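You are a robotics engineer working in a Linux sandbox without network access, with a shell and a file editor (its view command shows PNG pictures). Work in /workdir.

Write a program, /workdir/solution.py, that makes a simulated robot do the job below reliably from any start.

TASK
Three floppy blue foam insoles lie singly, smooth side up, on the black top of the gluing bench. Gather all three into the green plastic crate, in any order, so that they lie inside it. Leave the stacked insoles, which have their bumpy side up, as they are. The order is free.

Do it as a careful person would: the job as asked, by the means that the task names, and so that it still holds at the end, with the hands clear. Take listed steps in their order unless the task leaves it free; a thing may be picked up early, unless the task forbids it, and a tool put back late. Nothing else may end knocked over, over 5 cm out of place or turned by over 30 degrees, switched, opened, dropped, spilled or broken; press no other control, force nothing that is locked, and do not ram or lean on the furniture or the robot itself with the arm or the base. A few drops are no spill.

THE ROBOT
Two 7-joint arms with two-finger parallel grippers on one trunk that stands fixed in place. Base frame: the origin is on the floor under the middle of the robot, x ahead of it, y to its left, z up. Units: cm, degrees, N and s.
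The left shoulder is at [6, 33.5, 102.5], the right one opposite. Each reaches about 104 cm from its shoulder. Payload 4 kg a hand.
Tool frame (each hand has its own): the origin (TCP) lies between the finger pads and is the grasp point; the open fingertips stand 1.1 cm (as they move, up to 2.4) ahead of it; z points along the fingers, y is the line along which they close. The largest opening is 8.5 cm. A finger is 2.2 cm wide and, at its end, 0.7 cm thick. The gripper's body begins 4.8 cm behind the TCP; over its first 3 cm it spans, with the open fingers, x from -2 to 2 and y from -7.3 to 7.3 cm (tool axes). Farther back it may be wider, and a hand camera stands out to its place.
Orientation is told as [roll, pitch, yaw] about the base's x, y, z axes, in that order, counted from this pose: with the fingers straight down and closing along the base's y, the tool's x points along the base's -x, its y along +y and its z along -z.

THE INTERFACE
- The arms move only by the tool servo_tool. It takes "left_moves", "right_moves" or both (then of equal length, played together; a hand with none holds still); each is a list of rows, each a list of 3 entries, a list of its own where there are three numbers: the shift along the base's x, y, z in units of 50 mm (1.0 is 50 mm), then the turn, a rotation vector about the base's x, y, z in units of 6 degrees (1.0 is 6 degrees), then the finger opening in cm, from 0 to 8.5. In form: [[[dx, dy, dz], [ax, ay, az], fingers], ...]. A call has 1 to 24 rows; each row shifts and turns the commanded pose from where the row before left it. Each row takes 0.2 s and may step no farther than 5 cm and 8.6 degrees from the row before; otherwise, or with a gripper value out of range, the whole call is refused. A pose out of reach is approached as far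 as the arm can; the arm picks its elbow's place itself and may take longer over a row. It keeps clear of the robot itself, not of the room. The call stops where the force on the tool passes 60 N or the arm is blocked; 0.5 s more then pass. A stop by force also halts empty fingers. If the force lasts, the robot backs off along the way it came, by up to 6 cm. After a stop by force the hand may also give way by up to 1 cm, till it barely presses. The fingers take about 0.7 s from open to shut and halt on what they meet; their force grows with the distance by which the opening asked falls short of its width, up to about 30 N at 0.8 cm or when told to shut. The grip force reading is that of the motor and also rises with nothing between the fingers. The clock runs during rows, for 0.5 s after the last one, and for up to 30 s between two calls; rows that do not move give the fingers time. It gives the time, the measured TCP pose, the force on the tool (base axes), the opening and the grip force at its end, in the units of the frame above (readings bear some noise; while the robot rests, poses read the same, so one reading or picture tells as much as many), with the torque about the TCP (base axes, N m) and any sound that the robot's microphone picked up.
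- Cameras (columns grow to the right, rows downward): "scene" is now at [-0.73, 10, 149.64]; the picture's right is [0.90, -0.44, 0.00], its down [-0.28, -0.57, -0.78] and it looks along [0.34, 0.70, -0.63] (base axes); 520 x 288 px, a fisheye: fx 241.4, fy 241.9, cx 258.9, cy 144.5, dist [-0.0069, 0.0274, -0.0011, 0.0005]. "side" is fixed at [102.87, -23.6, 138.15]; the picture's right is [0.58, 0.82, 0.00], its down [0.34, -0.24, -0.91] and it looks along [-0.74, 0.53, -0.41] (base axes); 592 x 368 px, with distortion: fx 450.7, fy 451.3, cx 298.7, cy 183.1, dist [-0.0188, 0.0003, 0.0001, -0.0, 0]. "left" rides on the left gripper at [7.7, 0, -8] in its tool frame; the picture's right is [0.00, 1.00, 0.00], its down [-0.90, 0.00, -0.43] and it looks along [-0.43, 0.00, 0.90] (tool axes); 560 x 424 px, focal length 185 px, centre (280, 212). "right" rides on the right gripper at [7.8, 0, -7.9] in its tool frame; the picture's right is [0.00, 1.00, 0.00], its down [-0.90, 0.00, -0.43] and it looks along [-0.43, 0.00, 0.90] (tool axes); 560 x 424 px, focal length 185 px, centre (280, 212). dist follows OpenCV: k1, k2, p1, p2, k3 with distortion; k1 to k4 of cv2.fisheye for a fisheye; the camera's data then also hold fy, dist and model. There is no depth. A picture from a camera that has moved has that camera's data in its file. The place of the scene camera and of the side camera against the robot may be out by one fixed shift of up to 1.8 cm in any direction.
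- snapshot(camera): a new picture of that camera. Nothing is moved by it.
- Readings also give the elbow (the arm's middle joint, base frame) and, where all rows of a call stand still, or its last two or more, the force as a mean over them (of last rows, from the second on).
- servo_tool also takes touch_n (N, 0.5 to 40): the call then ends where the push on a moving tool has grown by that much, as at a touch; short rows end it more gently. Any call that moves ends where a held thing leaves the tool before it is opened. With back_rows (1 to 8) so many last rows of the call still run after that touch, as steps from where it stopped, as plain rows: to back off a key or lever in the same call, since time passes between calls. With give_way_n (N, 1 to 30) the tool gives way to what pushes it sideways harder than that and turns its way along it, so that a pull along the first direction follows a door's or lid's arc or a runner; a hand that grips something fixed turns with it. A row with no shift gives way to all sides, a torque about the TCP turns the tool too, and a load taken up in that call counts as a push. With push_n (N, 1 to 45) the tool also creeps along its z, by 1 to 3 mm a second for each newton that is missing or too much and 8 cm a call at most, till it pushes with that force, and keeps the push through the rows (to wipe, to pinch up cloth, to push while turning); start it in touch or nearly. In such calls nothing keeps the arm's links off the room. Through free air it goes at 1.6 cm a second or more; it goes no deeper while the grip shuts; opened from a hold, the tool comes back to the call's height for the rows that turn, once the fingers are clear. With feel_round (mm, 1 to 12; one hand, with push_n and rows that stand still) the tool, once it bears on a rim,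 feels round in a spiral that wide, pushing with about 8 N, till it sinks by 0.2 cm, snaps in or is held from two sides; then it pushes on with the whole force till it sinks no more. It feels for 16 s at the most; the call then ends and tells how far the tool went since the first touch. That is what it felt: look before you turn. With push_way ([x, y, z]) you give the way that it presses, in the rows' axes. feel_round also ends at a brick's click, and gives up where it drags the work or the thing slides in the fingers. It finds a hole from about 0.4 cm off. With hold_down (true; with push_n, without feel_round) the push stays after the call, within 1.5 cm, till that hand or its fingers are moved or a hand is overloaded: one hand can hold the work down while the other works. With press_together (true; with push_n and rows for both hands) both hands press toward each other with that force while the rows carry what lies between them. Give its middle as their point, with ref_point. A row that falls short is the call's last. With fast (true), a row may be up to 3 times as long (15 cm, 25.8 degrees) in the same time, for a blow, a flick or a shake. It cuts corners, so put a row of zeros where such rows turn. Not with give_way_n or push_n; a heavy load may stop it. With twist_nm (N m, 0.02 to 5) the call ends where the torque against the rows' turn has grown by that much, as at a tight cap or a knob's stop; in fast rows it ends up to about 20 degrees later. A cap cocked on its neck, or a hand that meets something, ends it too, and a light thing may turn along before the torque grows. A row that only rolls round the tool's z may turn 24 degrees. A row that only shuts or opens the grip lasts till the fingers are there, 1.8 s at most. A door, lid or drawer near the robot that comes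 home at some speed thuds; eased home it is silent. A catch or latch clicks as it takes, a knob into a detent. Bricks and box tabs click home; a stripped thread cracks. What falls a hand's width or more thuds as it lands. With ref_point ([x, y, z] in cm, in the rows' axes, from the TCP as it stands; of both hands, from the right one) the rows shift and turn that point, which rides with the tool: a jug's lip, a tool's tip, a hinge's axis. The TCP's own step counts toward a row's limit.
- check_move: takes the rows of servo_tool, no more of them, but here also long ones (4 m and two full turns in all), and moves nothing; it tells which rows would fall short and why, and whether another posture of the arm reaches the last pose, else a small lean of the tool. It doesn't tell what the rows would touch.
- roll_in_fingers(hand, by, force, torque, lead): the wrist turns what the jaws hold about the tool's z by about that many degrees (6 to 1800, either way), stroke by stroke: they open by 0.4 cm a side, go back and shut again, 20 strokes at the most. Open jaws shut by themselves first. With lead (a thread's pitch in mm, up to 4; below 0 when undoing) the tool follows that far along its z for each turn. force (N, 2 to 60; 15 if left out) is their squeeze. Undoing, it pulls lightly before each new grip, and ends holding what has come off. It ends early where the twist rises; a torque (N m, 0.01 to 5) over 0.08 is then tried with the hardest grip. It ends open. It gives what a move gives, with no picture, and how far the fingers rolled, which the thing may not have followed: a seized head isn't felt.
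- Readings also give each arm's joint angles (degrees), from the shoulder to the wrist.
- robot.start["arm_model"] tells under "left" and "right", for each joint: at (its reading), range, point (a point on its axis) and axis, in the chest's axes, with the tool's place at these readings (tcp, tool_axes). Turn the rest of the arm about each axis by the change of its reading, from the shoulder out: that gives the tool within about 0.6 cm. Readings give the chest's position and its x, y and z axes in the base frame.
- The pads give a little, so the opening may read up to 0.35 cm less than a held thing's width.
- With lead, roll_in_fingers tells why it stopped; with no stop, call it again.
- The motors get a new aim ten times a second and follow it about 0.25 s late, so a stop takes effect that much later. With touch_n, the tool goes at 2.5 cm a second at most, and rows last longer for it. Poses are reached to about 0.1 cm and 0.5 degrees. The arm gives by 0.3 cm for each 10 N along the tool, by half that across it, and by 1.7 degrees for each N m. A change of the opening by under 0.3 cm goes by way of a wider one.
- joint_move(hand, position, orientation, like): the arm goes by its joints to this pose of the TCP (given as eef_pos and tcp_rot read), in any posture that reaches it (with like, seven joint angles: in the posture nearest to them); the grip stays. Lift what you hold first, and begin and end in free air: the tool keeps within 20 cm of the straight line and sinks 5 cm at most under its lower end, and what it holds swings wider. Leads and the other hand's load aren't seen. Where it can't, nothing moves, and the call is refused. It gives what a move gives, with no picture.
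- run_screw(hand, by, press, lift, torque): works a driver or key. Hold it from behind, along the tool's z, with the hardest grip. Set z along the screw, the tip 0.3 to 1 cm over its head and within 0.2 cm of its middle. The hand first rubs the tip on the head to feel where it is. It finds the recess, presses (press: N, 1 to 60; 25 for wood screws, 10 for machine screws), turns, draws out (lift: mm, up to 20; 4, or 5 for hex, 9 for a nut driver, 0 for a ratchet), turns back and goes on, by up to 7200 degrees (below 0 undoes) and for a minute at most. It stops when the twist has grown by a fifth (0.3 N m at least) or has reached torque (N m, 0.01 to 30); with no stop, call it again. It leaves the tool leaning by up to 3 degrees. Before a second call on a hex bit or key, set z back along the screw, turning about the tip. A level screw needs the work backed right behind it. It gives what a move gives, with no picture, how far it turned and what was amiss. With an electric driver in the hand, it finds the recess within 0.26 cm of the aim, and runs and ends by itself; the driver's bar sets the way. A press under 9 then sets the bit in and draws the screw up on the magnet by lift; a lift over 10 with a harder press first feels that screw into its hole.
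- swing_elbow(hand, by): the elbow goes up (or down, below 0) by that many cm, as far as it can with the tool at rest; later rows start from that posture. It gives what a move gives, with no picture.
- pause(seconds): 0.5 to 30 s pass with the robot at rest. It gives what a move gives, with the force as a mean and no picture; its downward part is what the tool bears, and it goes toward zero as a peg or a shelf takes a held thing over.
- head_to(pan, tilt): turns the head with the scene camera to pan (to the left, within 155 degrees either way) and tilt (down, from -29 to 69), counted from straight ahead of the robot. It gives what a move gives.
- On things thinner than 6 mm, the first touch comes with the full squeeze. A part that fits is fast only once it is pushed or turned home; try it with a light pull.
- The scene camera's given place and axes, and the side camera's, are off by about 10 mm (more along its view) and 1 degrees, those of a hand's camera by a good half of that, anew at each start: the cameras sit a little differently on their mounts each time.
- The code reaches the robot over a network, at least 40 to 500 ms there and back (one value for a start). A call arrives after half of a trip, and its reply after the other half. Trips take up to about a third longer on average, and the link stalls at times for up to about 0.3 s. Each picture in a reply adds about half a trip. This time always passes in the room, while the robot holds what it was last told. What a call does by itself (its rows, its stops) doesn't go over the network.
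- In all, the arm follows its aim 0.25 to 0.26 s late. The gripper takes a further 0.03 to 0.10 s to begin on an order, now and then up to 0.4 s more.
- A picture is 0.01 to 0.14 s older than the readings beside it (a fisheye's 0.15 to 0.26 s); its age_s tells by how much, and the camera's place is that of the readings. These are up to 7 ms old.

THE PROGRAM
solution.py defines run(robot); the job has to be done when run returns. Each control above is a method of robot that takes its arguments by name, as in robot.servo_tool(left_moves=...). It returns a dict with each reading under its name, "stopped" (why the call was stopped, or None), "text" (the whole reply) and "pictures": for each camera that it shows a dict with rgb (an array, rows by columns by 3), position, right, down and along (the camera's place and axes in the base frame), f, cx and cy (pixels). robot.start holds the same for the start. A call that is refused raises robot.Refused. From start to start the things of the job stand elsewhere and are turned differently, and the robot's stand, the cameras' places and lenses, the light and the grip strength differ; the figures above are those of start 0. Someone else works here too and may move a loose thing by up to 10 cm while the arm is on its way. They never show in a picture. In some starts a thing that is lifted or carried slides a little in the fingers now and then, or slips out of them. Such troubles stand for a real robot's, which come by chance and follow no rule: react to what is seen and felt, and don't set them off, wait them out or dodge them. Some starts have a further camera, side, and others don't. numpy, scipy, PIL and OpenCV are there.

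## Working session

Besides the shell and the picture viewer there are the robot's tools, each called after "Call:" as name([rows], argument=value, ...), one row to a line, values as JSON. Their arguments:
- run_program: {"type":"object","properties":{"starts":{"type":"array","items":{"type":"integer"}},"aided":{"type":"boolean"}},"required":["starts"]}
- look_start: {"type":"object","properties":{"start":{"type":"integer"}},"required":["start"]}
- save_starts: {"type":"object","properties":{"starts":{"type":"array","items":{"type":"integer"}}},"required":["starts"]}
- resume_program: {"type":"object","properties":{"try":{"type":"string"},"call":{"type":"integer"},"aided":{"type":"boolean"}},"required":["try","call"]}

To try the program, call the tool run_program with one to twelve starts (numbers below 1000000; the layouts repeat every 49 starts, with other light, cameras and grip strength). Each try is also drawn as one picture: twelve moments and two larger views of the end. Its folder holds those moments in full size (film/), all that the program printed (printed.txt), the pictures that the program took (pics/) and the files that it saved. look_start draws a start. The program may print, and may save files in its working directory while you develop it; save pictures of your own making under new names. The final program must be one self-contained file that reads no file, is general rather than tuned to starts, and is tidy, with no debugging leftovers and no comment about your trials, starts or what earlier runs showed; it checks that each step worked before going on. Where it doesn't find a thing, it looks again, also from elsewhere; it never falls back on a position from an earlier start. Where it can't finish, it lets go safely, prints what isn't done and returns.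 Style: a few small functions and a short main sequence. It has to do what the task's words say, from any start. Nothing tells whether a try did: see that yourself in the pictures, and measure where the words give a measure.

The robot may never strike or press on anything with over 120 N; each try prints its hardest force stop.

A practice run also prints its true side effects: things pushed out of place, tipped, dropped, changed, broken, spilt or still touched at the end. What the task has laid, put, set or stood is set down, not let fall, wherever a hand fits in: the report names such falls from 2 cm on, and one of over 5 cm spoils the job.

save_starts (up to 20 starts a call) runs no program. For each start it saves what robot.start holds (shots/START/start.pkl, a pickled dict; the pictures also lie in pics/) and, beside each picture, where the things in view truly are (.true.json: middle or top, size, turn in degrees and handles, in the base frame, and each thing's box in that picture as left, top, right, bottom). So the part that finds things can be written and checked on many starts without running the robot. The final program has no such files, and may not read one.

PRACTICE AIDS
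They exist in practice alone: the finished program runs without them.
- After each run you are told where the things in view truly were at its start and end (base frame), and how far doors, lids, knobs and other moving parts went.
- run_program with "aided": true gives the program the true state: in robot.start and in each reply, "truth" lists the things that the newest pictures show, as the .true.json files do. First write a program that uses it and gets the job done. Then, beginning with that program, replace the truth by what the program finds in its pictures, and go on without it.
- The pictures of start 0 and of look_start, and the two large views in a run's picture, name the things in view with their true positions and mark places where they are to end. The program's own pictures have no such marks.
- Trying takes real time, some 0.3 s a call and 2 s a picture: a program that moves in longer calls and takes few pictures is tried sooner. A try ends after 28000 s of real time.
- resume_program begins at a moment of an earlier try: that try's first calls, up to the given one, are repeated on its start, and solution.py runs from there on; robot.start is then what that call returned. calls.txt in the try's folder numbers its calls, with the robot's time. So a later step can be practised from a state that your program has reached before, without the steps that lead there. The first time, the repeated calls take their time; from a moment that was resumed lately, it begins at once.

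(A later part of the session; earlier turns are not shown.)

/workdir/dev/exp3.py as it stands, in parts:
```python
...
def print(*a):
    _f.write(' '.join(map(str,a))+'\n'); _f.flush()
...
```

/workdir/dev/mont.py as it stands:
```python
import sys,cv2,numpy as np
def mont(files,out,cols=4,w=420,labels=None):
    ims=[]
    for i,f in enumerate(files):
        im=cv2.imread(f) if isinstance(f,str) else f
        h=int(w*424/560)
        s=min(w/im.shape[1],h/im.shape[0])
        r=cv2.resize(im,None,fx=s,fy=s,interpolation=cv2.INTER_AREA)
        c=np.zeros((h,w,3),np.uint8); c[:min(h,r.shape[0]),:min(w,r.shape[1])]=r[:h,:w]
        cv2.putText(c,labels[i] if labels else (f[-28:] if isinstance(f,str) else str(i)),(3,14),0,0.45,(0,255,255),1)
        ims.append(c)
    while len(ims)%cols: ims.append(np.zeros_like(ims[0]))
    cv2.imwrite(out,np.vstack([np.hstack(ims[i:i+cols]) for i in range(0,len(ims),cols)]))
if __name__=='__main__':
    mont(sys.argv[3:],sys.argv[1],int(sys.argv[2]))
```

```bash
cd /workdir && grep -n '!!\|REFUSED\|plan_slide' runs/009_*/log.txt | cut -c1-200; cat runs/009_*/printed.txt | sort | uniq -c; grep -A22 -B8 plan_slide runs/009_start21/log.txt | cut -c1-170
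```

```text
runs/009_start19/log.txt:95:  == plan_slide [-0. -3.]
runs/009_start2/log.txt:97:  == plan_slide [-0. -5.]
runs/009_start21/log.txt:99:  == plan_slide [-0. -7.]
runs/009_start24/log.txt:97:  == plan_slide [-0. -3.]
      9 Done: all three insoles lie in the crate.
  == deliver 2
74 servo l t156 [45.04, 75.81, 106.64] [0.5, -0.2, 167.1] F [0.6, 0.6, -0.2] w 8.51 g 0.1  _run_code/rise/move/steer
75 servo l t157 [45.05, 75.67, 106.79] [-0.2, 0.0, 167.1] F [0.5, 1.4, -0.2] w 8.51 g 0.1  _run_code/rise/move/steer
76 snap 23 _run_code/fetch/locate_crate/look
  == locate_crate [40.78 65.58 77.28]
77 servo l t162 [31.36, 24.96, 107.01] [-0.1, -0.1, 161.4] F [-0.7, 0.4, 0.7] w 8.51 g 0.1  find_loose/look_over/move/steer
78 snap 24 fetch/find_loose/look_over/look
  == find_loose ([([42.1, 32.8, 174.7], 1, 0.84)], np.float64(2.0153846153846153), 2)
  == plan_slide [-0. -7.]
79 servo l t166 [38.67, 29.07, 96.87] [0.2, 0.2, 77.9] F [-0.3, -0.2, 0.5] w 8.51 g 0.1  fetch/slide/move/steer
80 snap 25 fetch/slide/recheck/look
  == recheck [([42.1, 32.8, 174.7], 1, 0.87)]
81 servo l t168 [38.37, 29.05, 96.81] [-0.2, -19.8, 78.4] F [-0.6, -0.1, -0.1] w 0.01 g 12.4  fetch/slide/move/steer
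82 servo l t177 [39.17, 32.88, 78.03] [0.0, -20.0, 78.0] F [0.3, 0.0, 0.4] w 0.01 g 11.5  fetch/slide/move/steer
83 servo l t180 [39.3, 32.95, 75.33] [0.0, -20.1, 78.0] F [-0.5, -0.5, 1.6] w 0.01 g 12.2 stopped in row 9 (left hand): the force on the tool changed by as much as was as
84 servo l t183 [39.29, 25.98, 75.26] [0.0, -20.3, 78.1] F [0.0, 3.3, 4.2] w 0.01 g 11.6  fetch/slide/move/steer
85 servo l t184 [39.34, 25.79, 78.12] [-0.1, -20.0, 78.0] F [-0.3, -0.6, -0.3] w 0.01 g 12.5  fetch/slide/move/steer
86 servo l t186 [39.27, 25.73, 96.92] [0.1, -19.7, 77.8] F [0.2, 0.6, -0.2] w 0.01 g 12.4  slide/rise/move/steer
87 servo l t187 [39.38, 25.8, 96.91] [-0.3, -0.2, 77.5] F [-0.2, -0.2, 0.2] w 8.5 g 0.1  slide/rise/move/steer
  == slide 
88 servo l t188 [39.34, 25.8, 96.88] [0.3, 0.1, 77.7] F [0.2, -0.1, -0.1] w 8.5 g 0.1  _run_code/rise/move/steer
89 servo l t189 [39.36, 25.79, 96.89] [-0.2, -0.2, 77.6] F [-0.3, 0.8, -0.2] w 8.5 g 0.1  _run_code/rise/move/steer
90 snap 26 _run_code/fetch/locate_crate/look
91 servo l t195 [35.13, 60.5, 106.95] [0.4, 0.1, -137.3] F [-0.2, -0.7, -0.4] w 8.5 g 0.1  locate_crate/look_over/move/steer
92 snap 27 fetch/locate_crate/look_over/look
  == locate_crate [40.75 65.33 77.05]
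93 servo l t198 [31.45, 25.05, 106.88] [-0.4, 0.0, 161.9] F [-0.2, 0.5, 0.0] w 8.5 g 0.0  find_loose/look_over/move/steer
94 snap 28 fetch/find_loose/look_over/look
  == find_loose ([([42.1, 25.8, 169.9], 1, 0.97)], np.float64(2.051282051282051), 2)
95 servo l t202 [42.09, 25.58, 96.99] [0.4, -0.1, 170.1] F [-0.1, -0.6, -0.5] w 8.5 g 0.0  fetch/pick/move/steer
96 snap 29 fetch/pick/recheck/look
```

View /workdir/runs/009_start14/film.png

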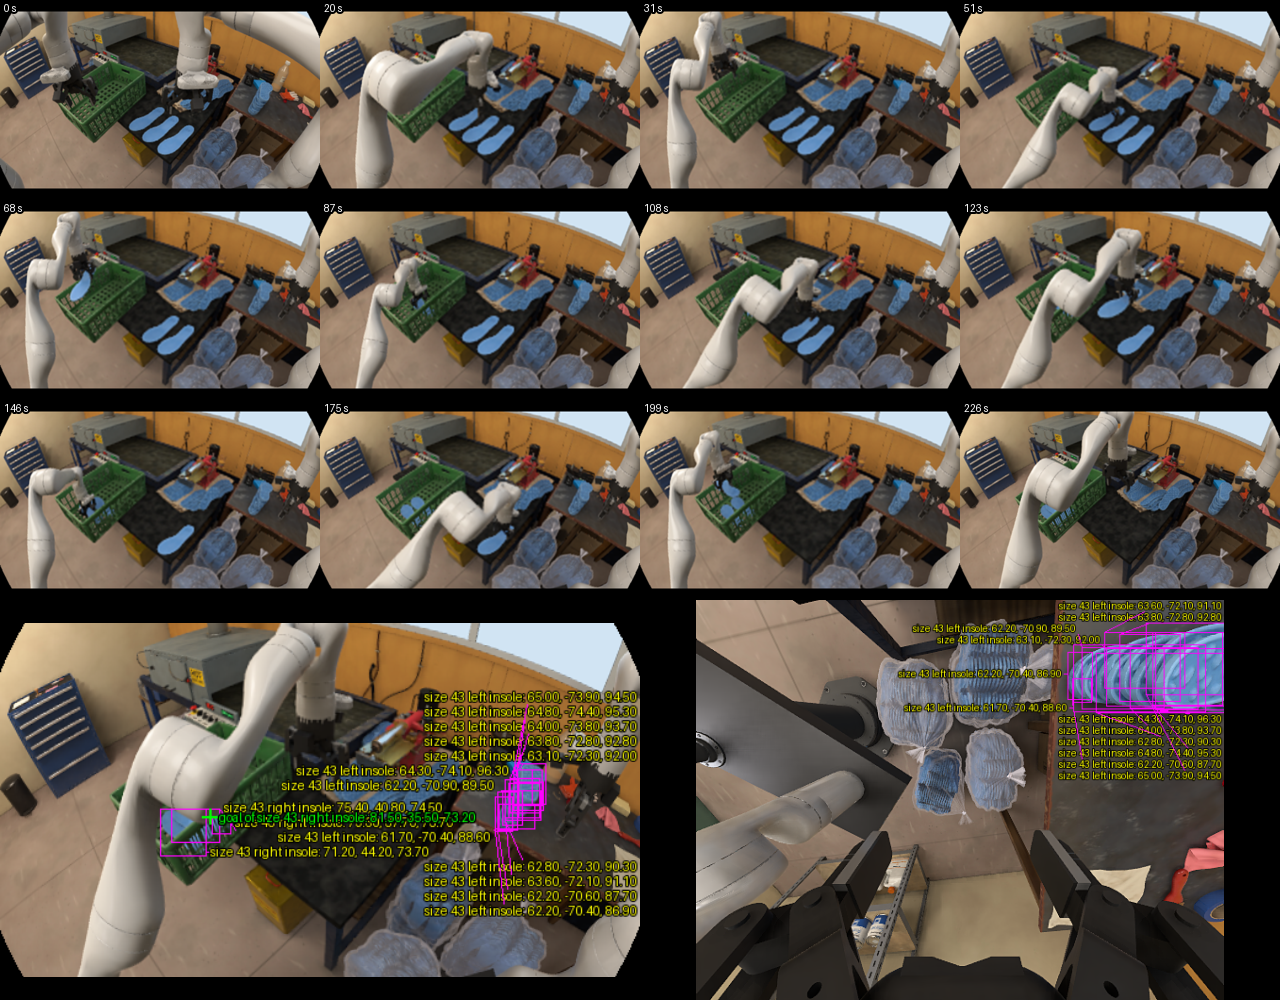

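View /workdir/runs/009_start21/film.png

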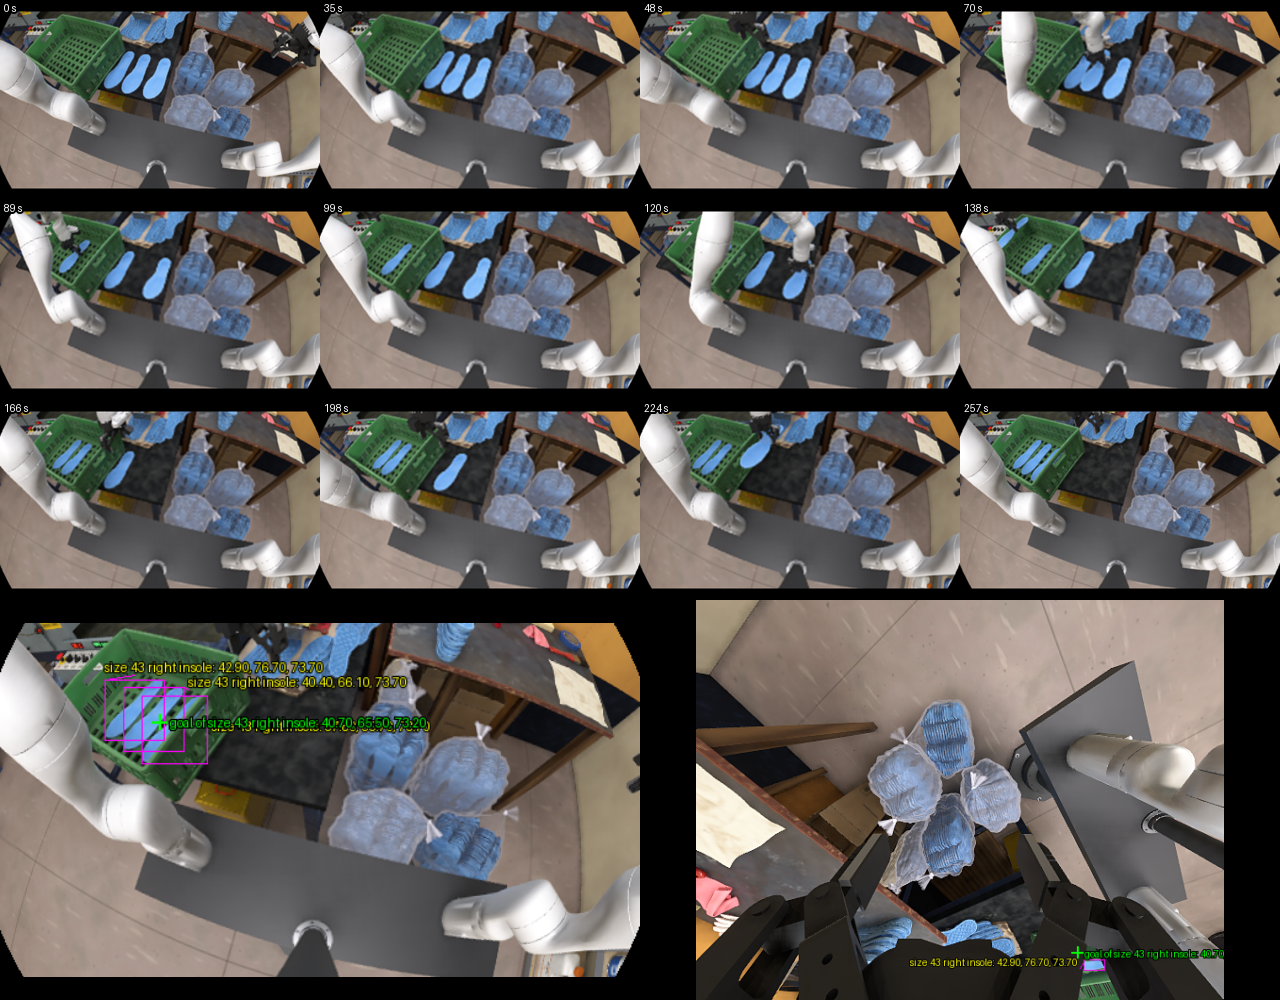

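Call:
run_program(starts=[1,3,4,5,6,7,8,9,10,11,13,15])

```text
start 1: the program ran to its end; ended at 224 s after 107 calls; force stops 0; side effects: none; picture: runs/010_start1/film.png
truly, at the start (base frame, cm): size 43 right insole middle [39.4, 18.0, 72.5]; spare crate top [29.4, 74.8, 73.2], turned -54.0 degrees; size 43 right insole middle [39.4, 30.0, 72.5]; size 43 right insole middle [39.4, 6.0, 72.5]
truly, at the end (base frame, cm): size 43 right insole middle [34.9, 65.9, 73.7]; spare crate top [29.4, 74.8, 73.2], turned -54.0 degrees; size 43 right insole middle [28.5, 74.8, 73.7]; size 43 right insole middle [22.5, 83.8, 73.7]
truly, parts that move: glue roller turns from 0 (shut) to 360 (open) degrees: 0 at the start, 0 to 0 on the way, 0 at the end; gluer switch turns from -45 (shut) to 45 (open) degrees: -45 at the start, -45 to -45 on the way, -45 at the end; belt switch turns from -45 (shut) to 45 (open) degrees: -45 at the start, -45 to -45 on the way, -45 at the end; belt speed dial turns from -45 (shut) to 45 (open) degrees: -45 at the start, -45 to -45 on the way, -45 at the end
Done: all three insoles lie in the crate.

start 3: the program ran to its end; ended at 213 s after 105 calls; force stops 0; side effects: none; picture: runs/010_start3/film.png
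truly, at the start (base frame, cm): size 43 right insole middle [44.4, 28.0, 72.5]; spare crate top [39.0, 70.3, 73.2], turned 169.0 degrees; size 43 right insole middle [44.4, 40.0, 72.5]; size 43 right insole middle [44.4, 16.0, 72.5]
truly, at the end (base frame, cm): size 43 right insole middle [49.1, 67.5, 73.7]; spare crate top [39.0, 70.3, 73.2], turned 169.0 degrees; size 43 right insole middle [38.6, 69.8, 73.7]; size 43 right insole middle [27.7, 72.1, 73.7]
truly, parts that move: glue roller turns from 0 (shut) to 360 (open) degrees: 0 at the start, 0 to 0 on the way, 0 at the end; gluer switch turns from -45 (shut) to 45 (open) degrees: -45 at the start, -45 to -45 on the way, -45 at the end
Done: all three insoles lie in the crate.

start 4: the program ran to its end; ended at 249 s after 135 calls; force stops 0; side effects: none; picture: runs/010_start4/film.png
truly, at the start (base frame, cm): size 43 right insole middle [44.4, 28.0, 72.5]; spare crate top [41.1, 78.3, 73.2], turned 71.0 degrees; size 43 right insole middle [44.4, 40.0, 72.5]; size 43 right insole middle [44.4, 16.0, 72.5]
truly, at the end (base frame, cm): size 43 right insole middle [40.6, 79.0, 73.7]; spare crate top [41.1, 78.3, 73.2], turned 71.0 degrees; size 43 right insole middle [37.4, 68.4, 73.7]; size 43 right insole middle [43.0, 86.6, 73.9]
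truly, parts that move: glue roller turns from 0 (shut) to 360 (open) degrees: 0 at the start, 0 to 0 on the way, 0 at the end; pressure roller turns from 0 (shut) to 360 (open) degrees: 0 at the start, 0 to 0 on the way, 0 at the end; temperature dial turns from -45 (shut) to 45 (open) degrees: 0 at the start, 0 to 0 on the way, 0 at the end; gluer switch turns from -45 (shut) to 45 (open) degrees: -45 at the start, -45 to -45 on the way, -45 at the end; belt switch turns from -45 (shut) to 45 (open) degrees: -45 at the start, -45 to -45 on the way, -45 at the end
Done: all three insoles lie in the crate.

start 5: the program ran to its end; ended at 223 s after 111 calls; force stops 0; side effects: none; picture: runs/010_start5/film.png
truly, at the start (base frame, cm): size 43 right insole middle [39.4, 23.0, 72.5]; spare crate top [28.3, 76.7, 73.2], turned 17.0 degrees; size 43 right insole middle [39.4, 35.0, 72.5]; size 43 right insole middle [39.4, 11.0, 72.5]
truly, at the end (base frame, cm): size 43 right insole middle [38.6, 79.0, 73.7]; spare crate top [28.3, 76.7, 73.2], turned 17.0 degrees; size 43 right insole middle [28.2, 75.7, 73.7]; size 43 right insole middle [17.5, 72.5, 73.7]
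truly, parts that move: glue roller turns from 0 (shut) to 360 (open) degrees: 0 at the start, 0 to 0 on the way, 0 at the end; gluer switch turns from -45 (shut) to 45 (open) degrees: -45 at the start, -45 to -45 on the way, -45 at the end; belt switch turns from -45 (shut) to 45 (open) degrees: -45 at the start, -45 to -45 on the way, -45 at the end; belt speed dial turns from -45 (shut) to 45 (open) degrees: -45 at the start, -45 to -45 on the way, -45 at the end
Done: all three insoles lie in the crate.

start 6: the program ran to its end; ended at 222 s after 105 calls; force stops 0; side effects: none; picture: runs/010_start6/film.png
truly, at the start (base frame, cm): size 43 right insole middle [39.4, 23.0, 72.5]; spare crate top [33.4, 75.3, 73.2], turned -12.0 degrees; size 43 right insole middle [39.4, 35.0, 72.5]; size 43 right insole middle [39.4, 11.0, 72.5]
truly, at the end (base frame, cm): size 43 right insole middle [43.5, 72.3, 73.7]; spare crate top [33.4, 75.3, 73.2], turned -12.0 degrees; size 43 right insole middle [32.6, 74.8, 73.7]; size 43 right insole middle [22.1, 77.2, 73.7]
truly, parts that move: glue roller turns from 0 (shut) to 360 (open) degrees: 0 at the start, 0 to 0 on the way, 0 at the end; gluer switch turns from -45 (shut) to 45 (open) degrees: -45 at the start, -45 to -45 on the way, -45 at the end; belt switch turns from -45 (shut) to 45 (open) degrees: -45 at the start, -45 to -45 on the way, -45 at the end
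Done: all three insoles lie in the crate.

start 7: the program ran to its end; ended at 220 s after 105 calls; force stops 0; side effects: none; picture: runs/010_start7/film.png
truly, at the start (base frame, cm): size 43 right insole middle [39.4, 23.0, 72.5]; spare crate top [29.9, 75.1, 73.2], turned 166.0 degrees; size 43 right insole middle [39.4, 35.0, 72.5]; size 43 right insole middle [39.4, 11.0, 72.5]
truly, at the end (base frame, cm): size 43 right insole middle [39.7, 71.7, 73.7]; spare crate top [29.9, 75.1, 73.2], turned 166.0 degrees; size 43 right insole middle [29.3, 74.5, 73.7]; size 43 right insole middle [18.6, 77.4, 73.7]
truly, parts that move: glue roller turns from 0 (shut) to 360 (open) degrees: 0 at the start, 0 to 0 on the way, 0 at the end; gluer switch turns from -45 (shut) to 45 (open) degrees: -45 at the start, -45 to -45 on the way, -45 at the end; belt switch turns from -45 (shut) to 45 (open) degrees: -45 at the start, -45 to -45 on the way, -45 at the end; belt speed dial turns from -45 (shut) to 45 (open) degrees: -45 at the start, -45 to -45 on the way, -45 at the end
Done: all three insoles lie in the crate.

start 8: the program ran to its end; ended at 215 s after 107 calls; force stops 0; side effects: none; picture: runs/010_start8/film.png
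truly, at the start (base frame, cm): size 43 right insole middle [39.4, 23.0, 72.5]; spare crate top [28.1, 74.1, 73.2], turned -19.0 degrees; size 43 right insole middle [39.4, 35.0, 72.5]; size 43 right insole middle [39.4, 11.0, 72.5]
truly, at the end (base frame, cm): size 43 right insole middle [37.9, 70.0, 73.7]; spare crate top [28.1, 74.1, 73.2], turned -19.0 degrees; size 43 right insole middle [27.3, 73.5, 73.7]; size 43 right insole middle [17.1, 77.3, 73.7]
truly, parts that move: glue roller turns from 0 (shut) to 360 (open) degrees: 0 at the start, 0 to 0 on the way, 0 at the end; pressure roller turns from 0 (shut) to 360 (open) degrees: 0 at the start, 0 to 0 on the way, 0 at the end; gluer switch turns from -45 (shut) to 45 (open) degrees: -45 at the start, -45 to -45 on the way, -45 at the end; belt switch turns from -45 (shut) to 45 (open) degrees: -45 at the start, -45 to -45 on the way, -45 at the end; belt speed dial turns from -45 (shut) to 45 (open) degrees: -45 at the start, -45 to -45 on the way, -45 at the end
Done: all three insoles lie in the crate.

start 9: the program ran to its end; ended at 198 s after 107 calls; force stops 0; side effects: none; picture: runs/010_start9/film.png
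truly, at the start (base frame, cm): size 43 right insole middle [39.4, 23.0, 72.5]; spare crate top [31.7, 78.7, 73.2], turned -42.0 degrees; size 43 right insole middle [39.4, 35.0, 72.5]; size 43 right insole middle [39.4, 11.0, 72.5]
truly, at the end (base frame, cm): size 43 right insole middle [39.0, 71.1, 73.7]; spare crate top [31.7, 78.7, 73.2], turned -42.0 degrees; size 43 right insole middle [30.9, 78.6, 73.7]; size 43 right insole middle [22.9, 86.2, 73.7]
truly, parts that move: glue roller turns from 0 (shut) to 360 (open) degrees: 0 at the start, 0 to 0 on the way, 0 at the end; gluer switch turns from -45 (shut) to 45 (open) degrees: -45 at the start, -45 to -45 on the way, -45 at the end
Done: all three insoles lie in the crate.

start 10: the program ran to its end; ended at 212 s after 107 calls; force stops 0; side effects: none; picture: runs/010_start10/film.png
truly, at the start (base frame, cm): size 43 right insole middle [39.4, 18.0, 72.5]; spare crate top [31.5, 69.1, 73.2], turned 43.0 degrees; size 43 right insole middle [39.4, 30.0, 72.5]; size 43 right insole middle [39.4, 6.0, 72.5]
truly, at the end (base frame, cm): size 43 right insole middle [39.6, 75.3, 73.7]; spare crate top [31.5, 69.1, 73.2], turned 43.0 degrees; size 43 right insole middle [31.7, 67.8, 73.7]; size 43 right insole middle [23.7, 61.1, 73.7]
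truly, parts that move: glue roller turns from 0 (shut) to 360 (open) degrees: 0 at the start, 0 to 0 on the way, 0 at the end; gluer switch turns from -45 (shut) to 45 (open) degrees: -45 at the start, -45 to -45 on the way, -45 at the end; belt speed dial turns from -45 (shut) to 45 (open) degrees: -45 at the start, -45 to -45 on the way, -45 at the end; heater switch turns from -45 (shut) to 45 (open) degrees: -45 at the start, -45 to -45 on the way, -45 at the end; belt switch turns from -45 (shut) to 45 (open) degrees: -45 at the start, -45 to -45 on the way, -45 at the end
Done: all three insoles lie in the crate.

start 11: the program ran to its end; ended at 215 s after 107 calls; force stops 0; side effects: none; picture: runs/010_start11/film.png
truly, at the start (base frame, cm): size 43 right insole middle [39.4, 18.0, 72.5]; spare crate top [29.0, 83.7, 73.2], turned -31.0 degrees; size 43 right insole middle [39.4, 30.0, 72.5]; size 43 right insole middle [39.4, 6.0, 72.5]
truly, at the end (base frame, cm): size 43 right insole middle [37.7, 77.9, 73.7]; spare crate top [29.0, 83.7, 73.2], turned -31.0 degrees; size 43 right insole middle [28.5, 83.4, 73.7]; size 43 right insole middle [18.7, 88.7, 73.7]
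truly, parts that move: glue roller turns from 0 (shut) to 360 (open) degrees: 0 at the start, 0 to 0 on the way, 0 at the end; pressure roller turns from 0 (shut) to 360 (open) degrees: 0 at the start, 0 to 0 on the way, 0 at the end; gluer switch turns from -45 (shut) to 45 (open) degrees: -45 at the start, -45 to -45 on the way, -45 at the end; belt switch turns from -45 (shut) to 45 (open) degrees: -45 at the start, -45 to -45 on the way, -45 at the end; belt speed dial turns from -45 (shut) to 45 (open) degrees: -45 at the start, -45 to -45 on the way, -45 at the end
Done: all three insoles lie in the crate.

start 13: the program ran to its end; ended at 219 s after 109 calls; force stops 0; side effects: none; picture: runs/010_start13/film.png
truly, at the start (base frame, cm): size 43 right insole middle [39.4, 23.0, 72.5]; spare crate top [30.9, 80.9, 73.2], turned 43.0 degrees; size 43 right insole middle [39.4, 35.0, 72.5]; size 43 right insole middle [39.4, 11.0, 72.5]
truly, at the end (base frame, cm): size 43 right insole middle [39.1, 87.5, 73.7]; spare crate top [30.9, 80.9, 73.2], turned 43.0 degrees; size 43 right insole middle [31.0, 80.1, 73.7]; size 43 right insole middle [22.8, 72.6, 73.7]
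truly, parts that move: glue roller turns from 0 (shut) to 360 (open) degrees: 0 at the start, 0 to 0 on the way, 0 at the end; gluer switch turns from -45 (shut) to 45 (open) degrees: -45 at the start, -45 to -45 on the way, -45 at the end; belt switch turns from -45 (shut) to 45 (open) degrees: -45 at the start, -45 to -45 on the way, -45 at the end; belt speed dial turns from -45 (shut) to 45 (open) degrees: -45 at the start, -45 to -45 on the way, -45 at the end; heater switch turns from -45 (shut) to 45 (open) degrees: -45 at the start, -45 to -45 on the way, -45 at the end; temperature dial turns from -45 (shut) to 45 (open) degrees: 0 at the start, 0 to 0 on the way, 0 at the end
Done: all three insoles lie in the crate.

start 15: the program ran to its end; ended at 205 s after 109 calls; force stops 0; side effects: none; picture: runs/010_start15/film.png
truly, at the start (base frame, cm): size 43 right insole middle [39.4, 18.0, 72.5]; spare crate top [28.1, 71.8, 73.2], turned 70.0 degrees; size 43 right insole middle [39.4, 30.0, 72.5]; size 43 right insole middle [39.4, 6.0, 72.5]
truly, at the end (base frame, cm): size 43 right insole middle [32.0, 82.6, 73.7]; spare crate top [28.1, 71.8, 73.2], turned 70.0 degrees; size 43 right insole middle [27.7, 72.3, 73.7]; size 43 right insole middle [24.0, 61.9, 73.7]
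truly, parts that move: pressure roller turns from 0 (shut) to 360 (open) degrees: 0 at the start, 0 to 0 on the way, 0 at the end; glue roller turns from 0 (shut) to 360 (open) degrees: 0 at the start, 0 to 0 on the way, 0 at the end; gluer switch turns from -45 (shut) to 45 (open) degrees: -45 at the start, -45 to -45 on the way, -45 at the end; belt switch turns from -45 (shut) to 45 (open) degrees: -45 at the start, -45 to -45 on the way, -45 at the end; belt speed dial turns from -45 (shut) to 45 (open) degrees: -45 at the start, -45 to -45 on the way, -45 at the end
Done: all three insoles lie in the crate.
```

```bash
cd /workdir; grep -n '!!\|REFUSED\|plan_slide' runs/010_*/log.txt | cut -c1-200; cat runs/010_*/printed.txt | sort | uniq -c
```

```text
runs/010_start4/log.txt:107:  == plan_slide [-0.78 -2.9 ]
     12 Done: all three insoles lie in the crate.
```

```bash
cd /workdir && cut -c1-175 runs/010_start4/log.txt | grep -v 'rise/move' | sed -n 60,150p
```

```text
55 servo l t110 [46.99, 15.24, 85.6] [0.3, 0.1, 177.1] F [-0.5, 1.4, 0.4] w 8.52 g 0.1  fetch/pick/move/steer
56 snap 20 fetch/pick/recheck/look
  == recheck [([47.0, 15.2, 177.0], 1, 0.54)]
57 servo l t114 [47.08, 15.21, 78.09] [0.0, -0.1, 177.2] F [-0.3, -1.0, 0.1] w 8.52 g 0.0  fetch/pick/move/steer
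58 snap 21 fetch/pick/recheck/look
  == recheck [([47.0, 15.2, 177.4], 1, 0.33)]
59 servo l t116 [46.95, 15.14, 76.56] [0.0, -0.2, 177.2] F [0.8, -0.2, -0.3] w 8.52 g 0.0  fetch/pick/move/steer
60 servo l t118 [46.88, 15.12, 73.11] [-0.2, 0.1, 177.7] F [0.0, 0.6, 1.9] w 8.52 g 0.1 stopped in row 11 (left hand): the force on the tool changed by as much as was asked; t
61 servo l t120 [47.03, 15.27, 73.99] [0.0, 0.2, 177.6] F [-0.4, -0.5, 0.4] w 5.71 g 12.9  fetch/pick/move/steer
62 servo l t121 [46.96, 15.11, 78.06] [0.0, 0.2, 177.6] F [0.7, -0.1, 1.1] w 5.71 g 12.7  fetch/pick/move/steer
63 snap 22 _run_code/fetch/pick/look
  == pick (np.float64(71.99000000000001), (np.float64(1.0), np.float64(-0.0)))
68 servo l t128 [42.79, 61.59, 108.61] [0.3, 0.0, 177.3] F [0.6, -0.6, 0.9] w 5.65 g 12.3  _run_code/deliver/move/steer
69 snap 23 _run_code/deliver/locate_crate/look
70 servo l t131 [36.46, 71.88, 108.45] [-0.1, 0.2, -128.7] F [0.3, 0.1, 0.4] w 5.65 g 12.7  locate_crate/look_over/move/steer
71 snap 24 deliver/locate_crate/look_over/look
72 servo l t134 [56.74, 55.68, 108.5] [-0.1, -0.1, -89.6] F [0.3, 0.4, -1.4] w 5.65 g 12.1  locate_crate/look_over/move/steer
73 snap 25 deliver/locate_crate/look_over/look
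  == locate_crate [41.16 78.11 71.6 ]
74 servo l t139 [46.18, 86.85, 98.55] [0.0, 0.2, 162.1] F [-0.3, -1.0, -0.2] w 5.65 g 11.6  _run_code/deliver/move/steer
75 servo l t148 [46.4, 87.94, 78.74] [-0.1, -0.1, 161.3] F [-0.1, 0.3, -0.3] w 5.65 g 12.3  _run_code/deliver/move/steer
76 servo l t150 [46.44, 87.93, 75.64] [-0.1, -0.1, 161.3] F [-0.8, 0.4, 0.4] w 5.65 g 12.2  _run_code/deliver/set_down/steer
77 servo l t152 [46.45, 87.93, 75.65] [-0.1, -0.1, 161.3] F [-0.2, -0.9, 0.4] w 7.91 g 0.1  deliver/set_down/move/steer
78 servo l t153 [46.43, 87.9, 78.74] [0.2, 0.4, 161.3] F [-0.4, -0.2, -1.5] w 7.91 g 0.1  _run_code/deliver/move/steer
79 servo l t155 [46.15, 87.1, 98.67] [0.1, -0.1, 161.7] F [0.5, 0.5, -1.8] w 8.26 g 0.0  _run_code/deliver/move/steer
80 servo l t156 [43.27, 83.06, 108.4] [0.1, -0.1, 161.7] F [-0.2, 0.8, -0.9] w 8.55 g 0.0  _run_code/deliver/move/steer
81 snap 26 _run_module_as_main/_run_code/deliver/look
  == deliver 2
84 snap 27 _run_code/fetch/locate_crate/look
  == locate_crate [41.06 77.94 71.52]
85 servo l t162 [36.92, 28.55, 108.54] [-0.4, 0.0, 171.3] F [-0.1, 0.4, -0.8] w 8.55 g 0.0  find_loose/look_over/move/steer
86 snap 28 fetch/find_loose/look_over/look
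  == find_loose ([([47.0, 39.3, 177.1], 1, 0.93)], np.float64(2.056410256410256), 2)
  == plan_slide [-0.78 -2.9 ]
87 servo l t166 [42.78, 35.71, 98.61] [0.1, 0.4, 72.3] F [-0.2, -0.2, -0.1] w 8.55 g 0.1  fetch/slide/move/steer
88 snap 29 fetch/slide/recheck/look
  == recheck [([47.0, 39.3, 177.2], 1, 0.94)]
89 servo l t168 [42.73, 35.47, 98.55] [0.2, -20.2, 71.6] F [0.2, 0.3, -0.9] w 0.03 g 26.1  fetch/slide/move/steer
90 servo l t176 [44.01, 39.32, 79.36] [0.3, -20.1, 72.2] F [-0.3, -0.7, 0.2] w 0.03 g 26.3  fetch/slide/move/steer
91 servo l t180 [44.1, 39.22, 75.3] [-0.2, -19.8, 72.3] F [-0.1, 0.2, 2.7] w 0.03 g 26.6 stopped in row 13 (left hand): the force on the tool changed by as much as was asked; 
92 servo l t181 [43.32, 36.64, 75.29] [-0.4, -20.4, 72.1] F [0.3, 1.3, 3.8] w 0.03 g 25.9  fetch/slide/move/steer
93 servo l t182 [43.24, 36.18, 78.16] [0.2, -19.9, 71.8] F [0.1, 0.4, 0.3] w 0.03 g 26.3  fetch/slide/move/steer
  == slide 
98 snap 30 _run_code/fetch/locate_crate/look
99 servo l t188 [43.18, 36.25, 108.61] [0.0, 0.1, 71.9] F [-0.5, 0.0, -0.3] w 8.52 g 0.2  locate_crate/look_over/move/steer
100 joint l t194 [36.29, 71.95, 108.57] [-0.1, 0.0, -128.6] F [-0.1, 0.4, 0.1] w 8.52 g 0.0  fetch/locate_crate/look_over/travel
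101 servo l t195 [36.22, 71.88, 108.48] [-0.1, 0.0, -128.1] F [0.1, -0.2, 0.4] w 8.52 g 0.0  locate_crate/look_over/move/steer
102 snap 31 fetch/locate_crate/look_over/look
  == locate_crate [41.18 78.22 71.47]
103 servo l t199 [36.94, 28.63, 108.55] [0.1, 0.0, 171.0] F [-0.5, 0.1, -0.3] w 8.52 g 0.1  find_loose/look_over/move/steer
104 snap 32 fetch/find_loose/look_over/look
  == find_loose ([([46.2, 36.6, 174.7], 1, 0.91)], np.float64(2.0923076923076924), 2)
105 servo l t202 [46.07, 36.74, 98.59] [0.5, -0.1, 174.5] F [-0.1, 0.2, 0.0] w 8.52 g 0.1  fetch/pick/move/steer
106 snap 33 fetch/pick/recheck/look
  == recheck [([46.2, 36.6, 174.6], 1, 0.78)]
107 servo l t207 [46.24, 36.56, 85.67] [0.0, -0.1, 174.6] F [0.3, -0.2, -0.5] w 8.52 g 0.0  fetch/pick/move/steer
108 snap 34 fetch/pick/recheck/look
  == recheck [([46.2, 36.6, 174.8], 1, 0.54)]
109 servo l t211 [46.17, 36.57, 77.92] [-0.4, 0.2, 175.1] F [-0.5, 0.8, -0.1] w 8.52 g 0.0  fetch/pick/move/steer
110 snap 35 fetch/pick/recheck/look
  == recheck [([46.2, 36.5, 175.0], 1, 0.29)]
111 servo l t212 [46.26, 36.45, 76.54] [0.0, 0.0, 175.1] F [0.0, -0.1, 0.9] w 8.52 g 0.0  fetch/pick/move/steer
112 servo l t215 [46.25, 36.42, 73.07] [0.0, 0.0, 175.1] F [-0.4, -0.5, 0.9] w 8.52 g 0.1 stopped in row 11 (left hand): the force on the tool changed by as much as was asked;
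113 servo l t217 [46.17, 36.62, 74.02] [0.0, 0.1, 174.8] F [0.0, 0.7, -0.4] w 5.69 g 12.9  fetch/pick/move/steer
114 servo l t218 [46.22, 36.43, 78.02] [0.0, 0.1, 174.8] F [-0.4, -0.2, -0.7] w 5.69 g 12.3  fetch/pick/move/steer
115 snap 36 _run_code/fetch/pick/look
  == pick (np.float64(71.97), (np.float64(1.0), np.float64(-0.0)))
120 servo l t225 [43.08, 61.67, 108.48] [0.1, 0.5, 174.8] F [0.3, 0.0, -0.5] w 5.69 g 12.4  _run_code/deliver/move/steer
121 snap 37 _run_code/deliver/locate_crate/look
  == locate_crate [41.11 78.06 71.43]
122 servo l t226 [39.28, 66.96, 98.51] [-0.4, -0.1, 161.4] F [0.6, -0.1, -0.1] w 5.69 g 12.0  _run_code/deliver/move/steer
123 servo l t235 [39.63, 67.03, 78.77] [0.4, 0.0, 161.5] F [0.0, 0.0, 0.5] w 5.69 g 12.4  _run_code/deliver/move/steer
124 servo l t237 [39.69, 67.08, 75.67] [0.0, 0.3, 161.5] F [0.7, 1.0, -0.3] w 5.69 g 12.9  _run_code/deliver/set_down/steer
125 servo l t239 [39.66, 67.08, 75.64] [-0.2, 0.0, 161.5] F [-0.8, -0.7, 0.1] w 7.79 g 0.1  deliver/set_down/move/steer
126 servo l t240 [39.49, 66.95, 78.63] [0.1, -0.2, 161.5] F [-0.2, 0.7, -0.2] w 7.79 g 0.0  _run_code/deliver/move/steer
127 servo l t241 [39.35, 67.06, 98.47] [0.1, -0.1, 161.5] F [0.6, 0.7, -2.0] w 8.28 g 0.1  _run_code/deliver/move/steer
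128 servo l t242 [39.56, 66.97, 108.6] [-0.2, 0.0, 161.5] F [-0.9, 0.2, -0.4] w 8.28 g 0.1  _run_code/deliver/move/steer
129 snap 38 _run_module_as_main/_run_code/deliver/look
  == deliver 3
132 snap 39 _run_code/fetch/locate_crate/look
  == locate_crate [41.18 78.16 71.33]
  == find_loose ([], np.float64(3.1025641025641026), 3)
135 servo l t249 [44.4, 27.53, 108.5] [-0.1, 0.3, 171.0] F [-0.4, 0.6, -0.4] w 8.28 g 0.1  _run_code/withdraw/move/steer
```

```bash
cd /workdir && ls runs/010_start4/pics | head -50 | tr '\n' ' '; head -5 runs/010_start4/calls.txt | cut -c1-200
```

```text
000_left.json 000_left.png 000_right.json 000_right.png 000_scene.json 000_scene.png 000_side.json 000_side.png 004_left.json 004_left.png 007_left.json 007_left.png 009_left.json 009_left.png 012_left.json 012_left.png 015_left.json 015_left.png 017_left.json 017_left.png 020_left.json 020_left.png 022_left.json 022_left.png 025_left.json 025_left.png 028_left.json 028_left.png 030_left.json 030_left.png 037_left.json 037_left.png 044_left.json 044_left.png 046_left.json 046_left.png 049_left.json 049_left.png 059_left.json 059_left.png 062_left.json 062_left.png 065_left.json 065_left.png 067_left.json 067_left.png 070_left.json 070_left.png 072_left.json 072_left.png 1 12.9 s joint_move
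2 16.0 s servo_tool
3 16.1 s snapshot
4 21.4 s servo_tool
5 21.4 s snapshot
```

```bash
cd /workdir && cat > dev/snaps.py <<'E'
import sys,glob
sys.path.insert(0,'dev')
from mont import mont
d=sys.argv[1]; f=[x for x in sorted(glob.glob(d+'/pics/*.png')) if '/000_' not in x]
idx=[int(a) for a in sys.argv[2:]]
mont([f[i-1] for i in idx],'dev/m1.png',min(len(idx),3 if len(idx)<=6 else 4),w=500 if len(idx)<=6 else 400,labels=[str(i) for i in idx])
E
python3 dev/snaps.py runs/010_start4 22 23 24 25 26 38
```

```text
(no output)
```

View /workdir/dev/m1.png

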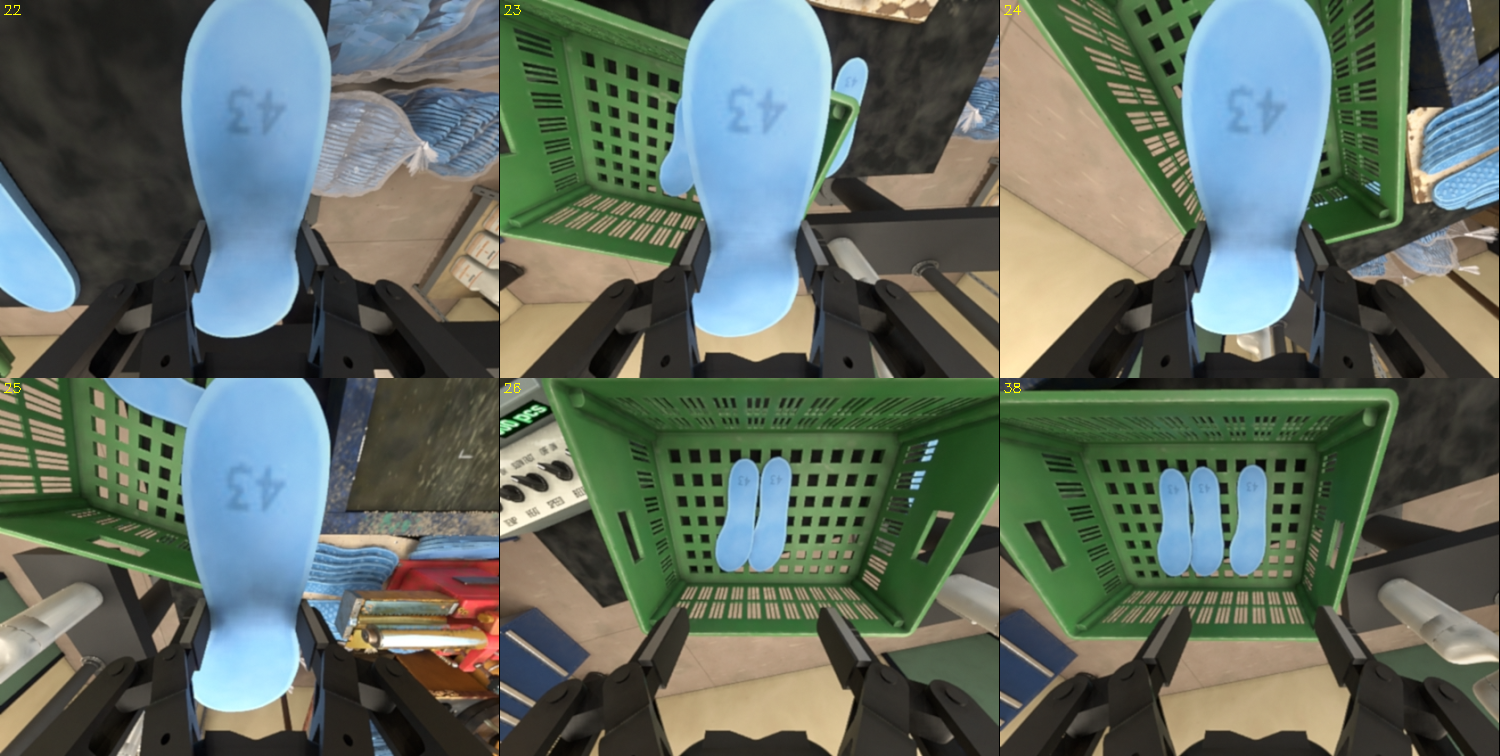

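```bash
cd /workdir && cat > solution.py <<'E'
def show(robot,tag):
    r=robot.snapshot(camera='left')
    print(tag,[(t['centre'],t['top_z']) for t in r['truth'] if '43 right' in t['name'] and t['centre'][1]>60])
def run(robot):
    show(robot,'start')
    for w in (5.9,6.5,7.1,7.8):
        r=robot.servo_tool(left_moves=[[[0,0,0],[0,0,0],w]]); print(r['left_grip_width'],r['left_eef_pos']); show(robot,w)
    for i in range(3):
        r=robot.servo_tool(left_moves=[[[0,0,0.3],[0,0,0],7.8]]); show(robot,'up')
E
sed -n 74,82p runs/010_start4/calls.txt
```

```text
74 139.4 s servo_tool
75 148.0 s servo_tool
76 150.2 s servo_tool
77 152.3 s servo_tool
78 153.1 s servo_tool
79 154.7 s servo_tool
80 155.9 s servo_tool
81 155.9 s snapshot
82 156.8 s servo_tool
```

Call:
resume_program(try="runs/010_start4", call=76, aided=true)

```text
start 4: the program ran to its end; ended at 158 s after 15 calls; force stops 0; side effects: none; picture: runs/011_start4/film.png
truly, at the start (base frame, cm): size 43 right insole middle [44.4, 28.0, 72.5]; spare crate top [41.1, 78.3, 73.2], turned 71.0 degrees; size 43 right insole middle [44.4, 40.0, 72.5]; size 43 right insole middle [44.4, 16.0, 72.5]
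truly, at the end (base frame, cm): size 43 right insole middle [40.6, 79.0, 73.7]; spare crate top [41.1, 78.3, 73.2], turned 71.0 degrees; size 43 right insole middle [44.4, 40.0, 72.5]; size 43 right insole middle [44.3, 89.3, 73.7]; spare crate middle [41.1, 78.3, 82.0], turned 71.0 degrees; temperature dial middle [63.2, 128.3, 83.1], turned to 0.0 degrees (shut -45.0, open 45.0)
truly, parts that move: glue roller turns from 0 (shut) to 360 (open) degrees: 0 at the start, 0 to 0 on the way, 0 at the end; pressure roller turns from 0 (shut) to 360 (open) degrees: 0 at the start, 0 to 0 on the way, 0 at the end; belt speed dial turns from -45 (shut) to 45 (open) degrees: -45 at the start, -45 to -45 on the way, -45 at the end; heater switch turns from -45 (shut) to 45 (open) degrees: -45 at the start, -45 to -45 on the way, -45 at the end; temperature dial turns from -45 (shut) to 45 (open) degrees: 0 at the start, 0 to 0 on the way, 0 at the end
start [([40.6, 79.0, 73.7], 74.1), ([44.2, 89.2, 74.1], 74.6)]
6.14 [46.46, 87.95, 75.75]
5.9 [([40.6, 79.0, 73.7], 74.1), ([44.3, 89.3, 73.8], 74.3)]
6.56 [46.44, 87.94, 75.63]
6.5 [([40.6, 79.0, 73.7], 74.1), ([44.3, 89.3, 73.7], 74.2)]
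7.15 [46.44, 87.94, 75.63]
7.1 [([40.6, 79.0, 73.7], 74.1), ([44.3, 89.3, 73.7], 74.1)]
7.85 [46.44, 87.94, 75.63]
7.8 [([40.6, 79.0, 73.7], 74.1), ([44.3, 89.3, 73.7], 74.1)]
up [([40.6, 79.0, 73.7], 74.1), ([44.3, 89.3, 73.7], 74.1)]
up [([40.6, 79.0, 73.7], 74.1), ([44.3, 89.3, 73.7], 74.1)]
up [([40.6, 79.0, 73.7], 74.1), ([44.3, 89.3, 73.7], 74.1)]
```

```bash
cd /workdir && cat > solution.py <<'E'
def show(robot,tag):
    r=robot.snapshot(camera='left')
    print(tag,[(t['centre'],t['top_z']) for t in r['truth'] if '43 right' in t['name'] and t['centre'][1]>60])
def run(robot):
    show(robot,'start')
    for i in range(3):
        r=robot.servo_tool(left_moves=[[[0,0,0.3],[0,0,0],7.8]]); show(robot,'up')
E
```

```text
(no output)
```

Call:
resume_program(try="runs/010_start4", call=77, aided=true)

```text
start 4: the program ran to its end; ended at 155 s after 7 calls; force stops 0; side effects: none; picture: runs/012_start4/film.png
truly, at the start (base frame, cm): size 43 right insole middle [44.4, 28.0, 72.5]; spare crate top [41.1, 78.3, 73.2], turned 71.0 degrees; size 43 right insole middle [44.4, 40.0, 72.5]; size 43 right insole middle [44.4, 16.0, 72.5]
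truly, at the end (base frame, cm): size 43 right insole middle [40.6, 79.0, 73.7]; spare crate top [41.1, 78.3, 73.2], turned 71.0 degrees; size 43 right insole middle [44.4, 40.0, 72.5]; size 43 right insole middle [43.5, 87.6, 73.8]; spare crate middle [41.1, 78.3, 82.0], turned 71.0 degrees; temperature dial middle [63.2, 128.3, 83.1], turned to 0.0 degrees (shut -45.0, open 45.0)
truly, parts that move: temperature dial turns from -45 (shut) to 45 (open) degrees: 0 at the start, 0 to 0 on the way, 0 at the end
start [([40.6, 79.0, 73.7], 74.1), ([44.0, 88.7, 73.9], 74.7)]
up [([40.6, 79.0, 73.7], 74.1), ([43.9, 88.5, 74.5], 76.2)]
up [([40.6, 79.0, 73.7], 74.1), ([43.9, 88.2, 75.4], 77.9)]
up [([40.6, 79.0, 73.7], 74.1), ([43.5, 87.6, 73.8], 74.5)]
```

Call:
resume_program(try="runs/010_start4", call=78, aided=true)

```text
start 4: the program ran to its end; ended at 157 s after 7 calls; force stops 0; side effects: none; picture: runs/013_start4/film.png
truly, at the start (base frame, cm): size 43 right insole middle [44.4, 28.0, 72.5]; spare crate top [41.1, 78.3, 73.2], turned 71.0 degrees; size 43 right insole middle [44.4, 40.0, 72.5]; size 43 right insole middle [44.4, 16.0, 72.5]
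truly, at the end (base frame, cm): size 43 right insole middle [40.6, 79.0, 73.7]; spare crate top [41.1, 78.3, 73.2], turned 71.0 degrees; size 43 right insole middle [44.4, 40.0, 72.5]; size 43 right insole middle [43.5, 87.4, 73.8]; spare crate middle [41.1, 78.3, 82.0], turned 71.0 degrees; temperature dial middle [63.2, 128.3, 83.1], turned to 0.0 degrees (shut -45.0, open 45.0)
truly, parts that move: temperature dial turns from -45 (shut) to 45 (open) degrees: 0 at the start, 0 to 0 on the way, 0 at the end
start [([40.6, 79.0, 73.7], 74.1), ([43.9, 88.1, 75.4], 78.1)]
up [([40.6, 79.0, 73.7], 74.1), ([43.5, 87.4, 73.8], 74.5)]
up [([40.6, 79.0, 73.7], 74.1), ([43.5, 87.4, 73.8], 74.5)]
up [([40.6, 79.0, 73.7], 74.1), ([43.5, 87.4, 73.8], 74.5)]
```

```bash
cd /workdir && ls runs/012_start4/pics runs/011_start4/pics | tr '\n' ' '; python3 - <<'E'
import glob,cv2,numpy as np
a=[x for x in sorted(glob.glob('runs/012_start4/pics/*left.png'))][-4:]
b=[x for x in sorted(glob.glob('runs/011_start4/pics/*left.png'))][-8:]
ims=[cv2.resize(cv2.imread(f)[170:400,160:400],None,fx=2,fy=2) for f in [b[0],b[1],b[4],a[0],a[1],a[2]]]
cv2.imwrite('dev/m1.png',np.vstack([np.hstack(ims[:3]),np.hstack(ims[3:])]))
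E
```

```text
runs/011_start4/pics: 097_left.json 097_left.png 099_left.json 099_left.png 101_left.json 101_left.png 103_left.json 103_left.png 105_left.json 105_left.png 108_left.json 108_left.png 110_left.json 110_left.png 112_left.json 112_left.png  runs/012_start4/pics: 099_left.json 099_left.png 101_left.json 101_left.png 103_left.json 103_left.png 105_left.json 105_left.png 
```

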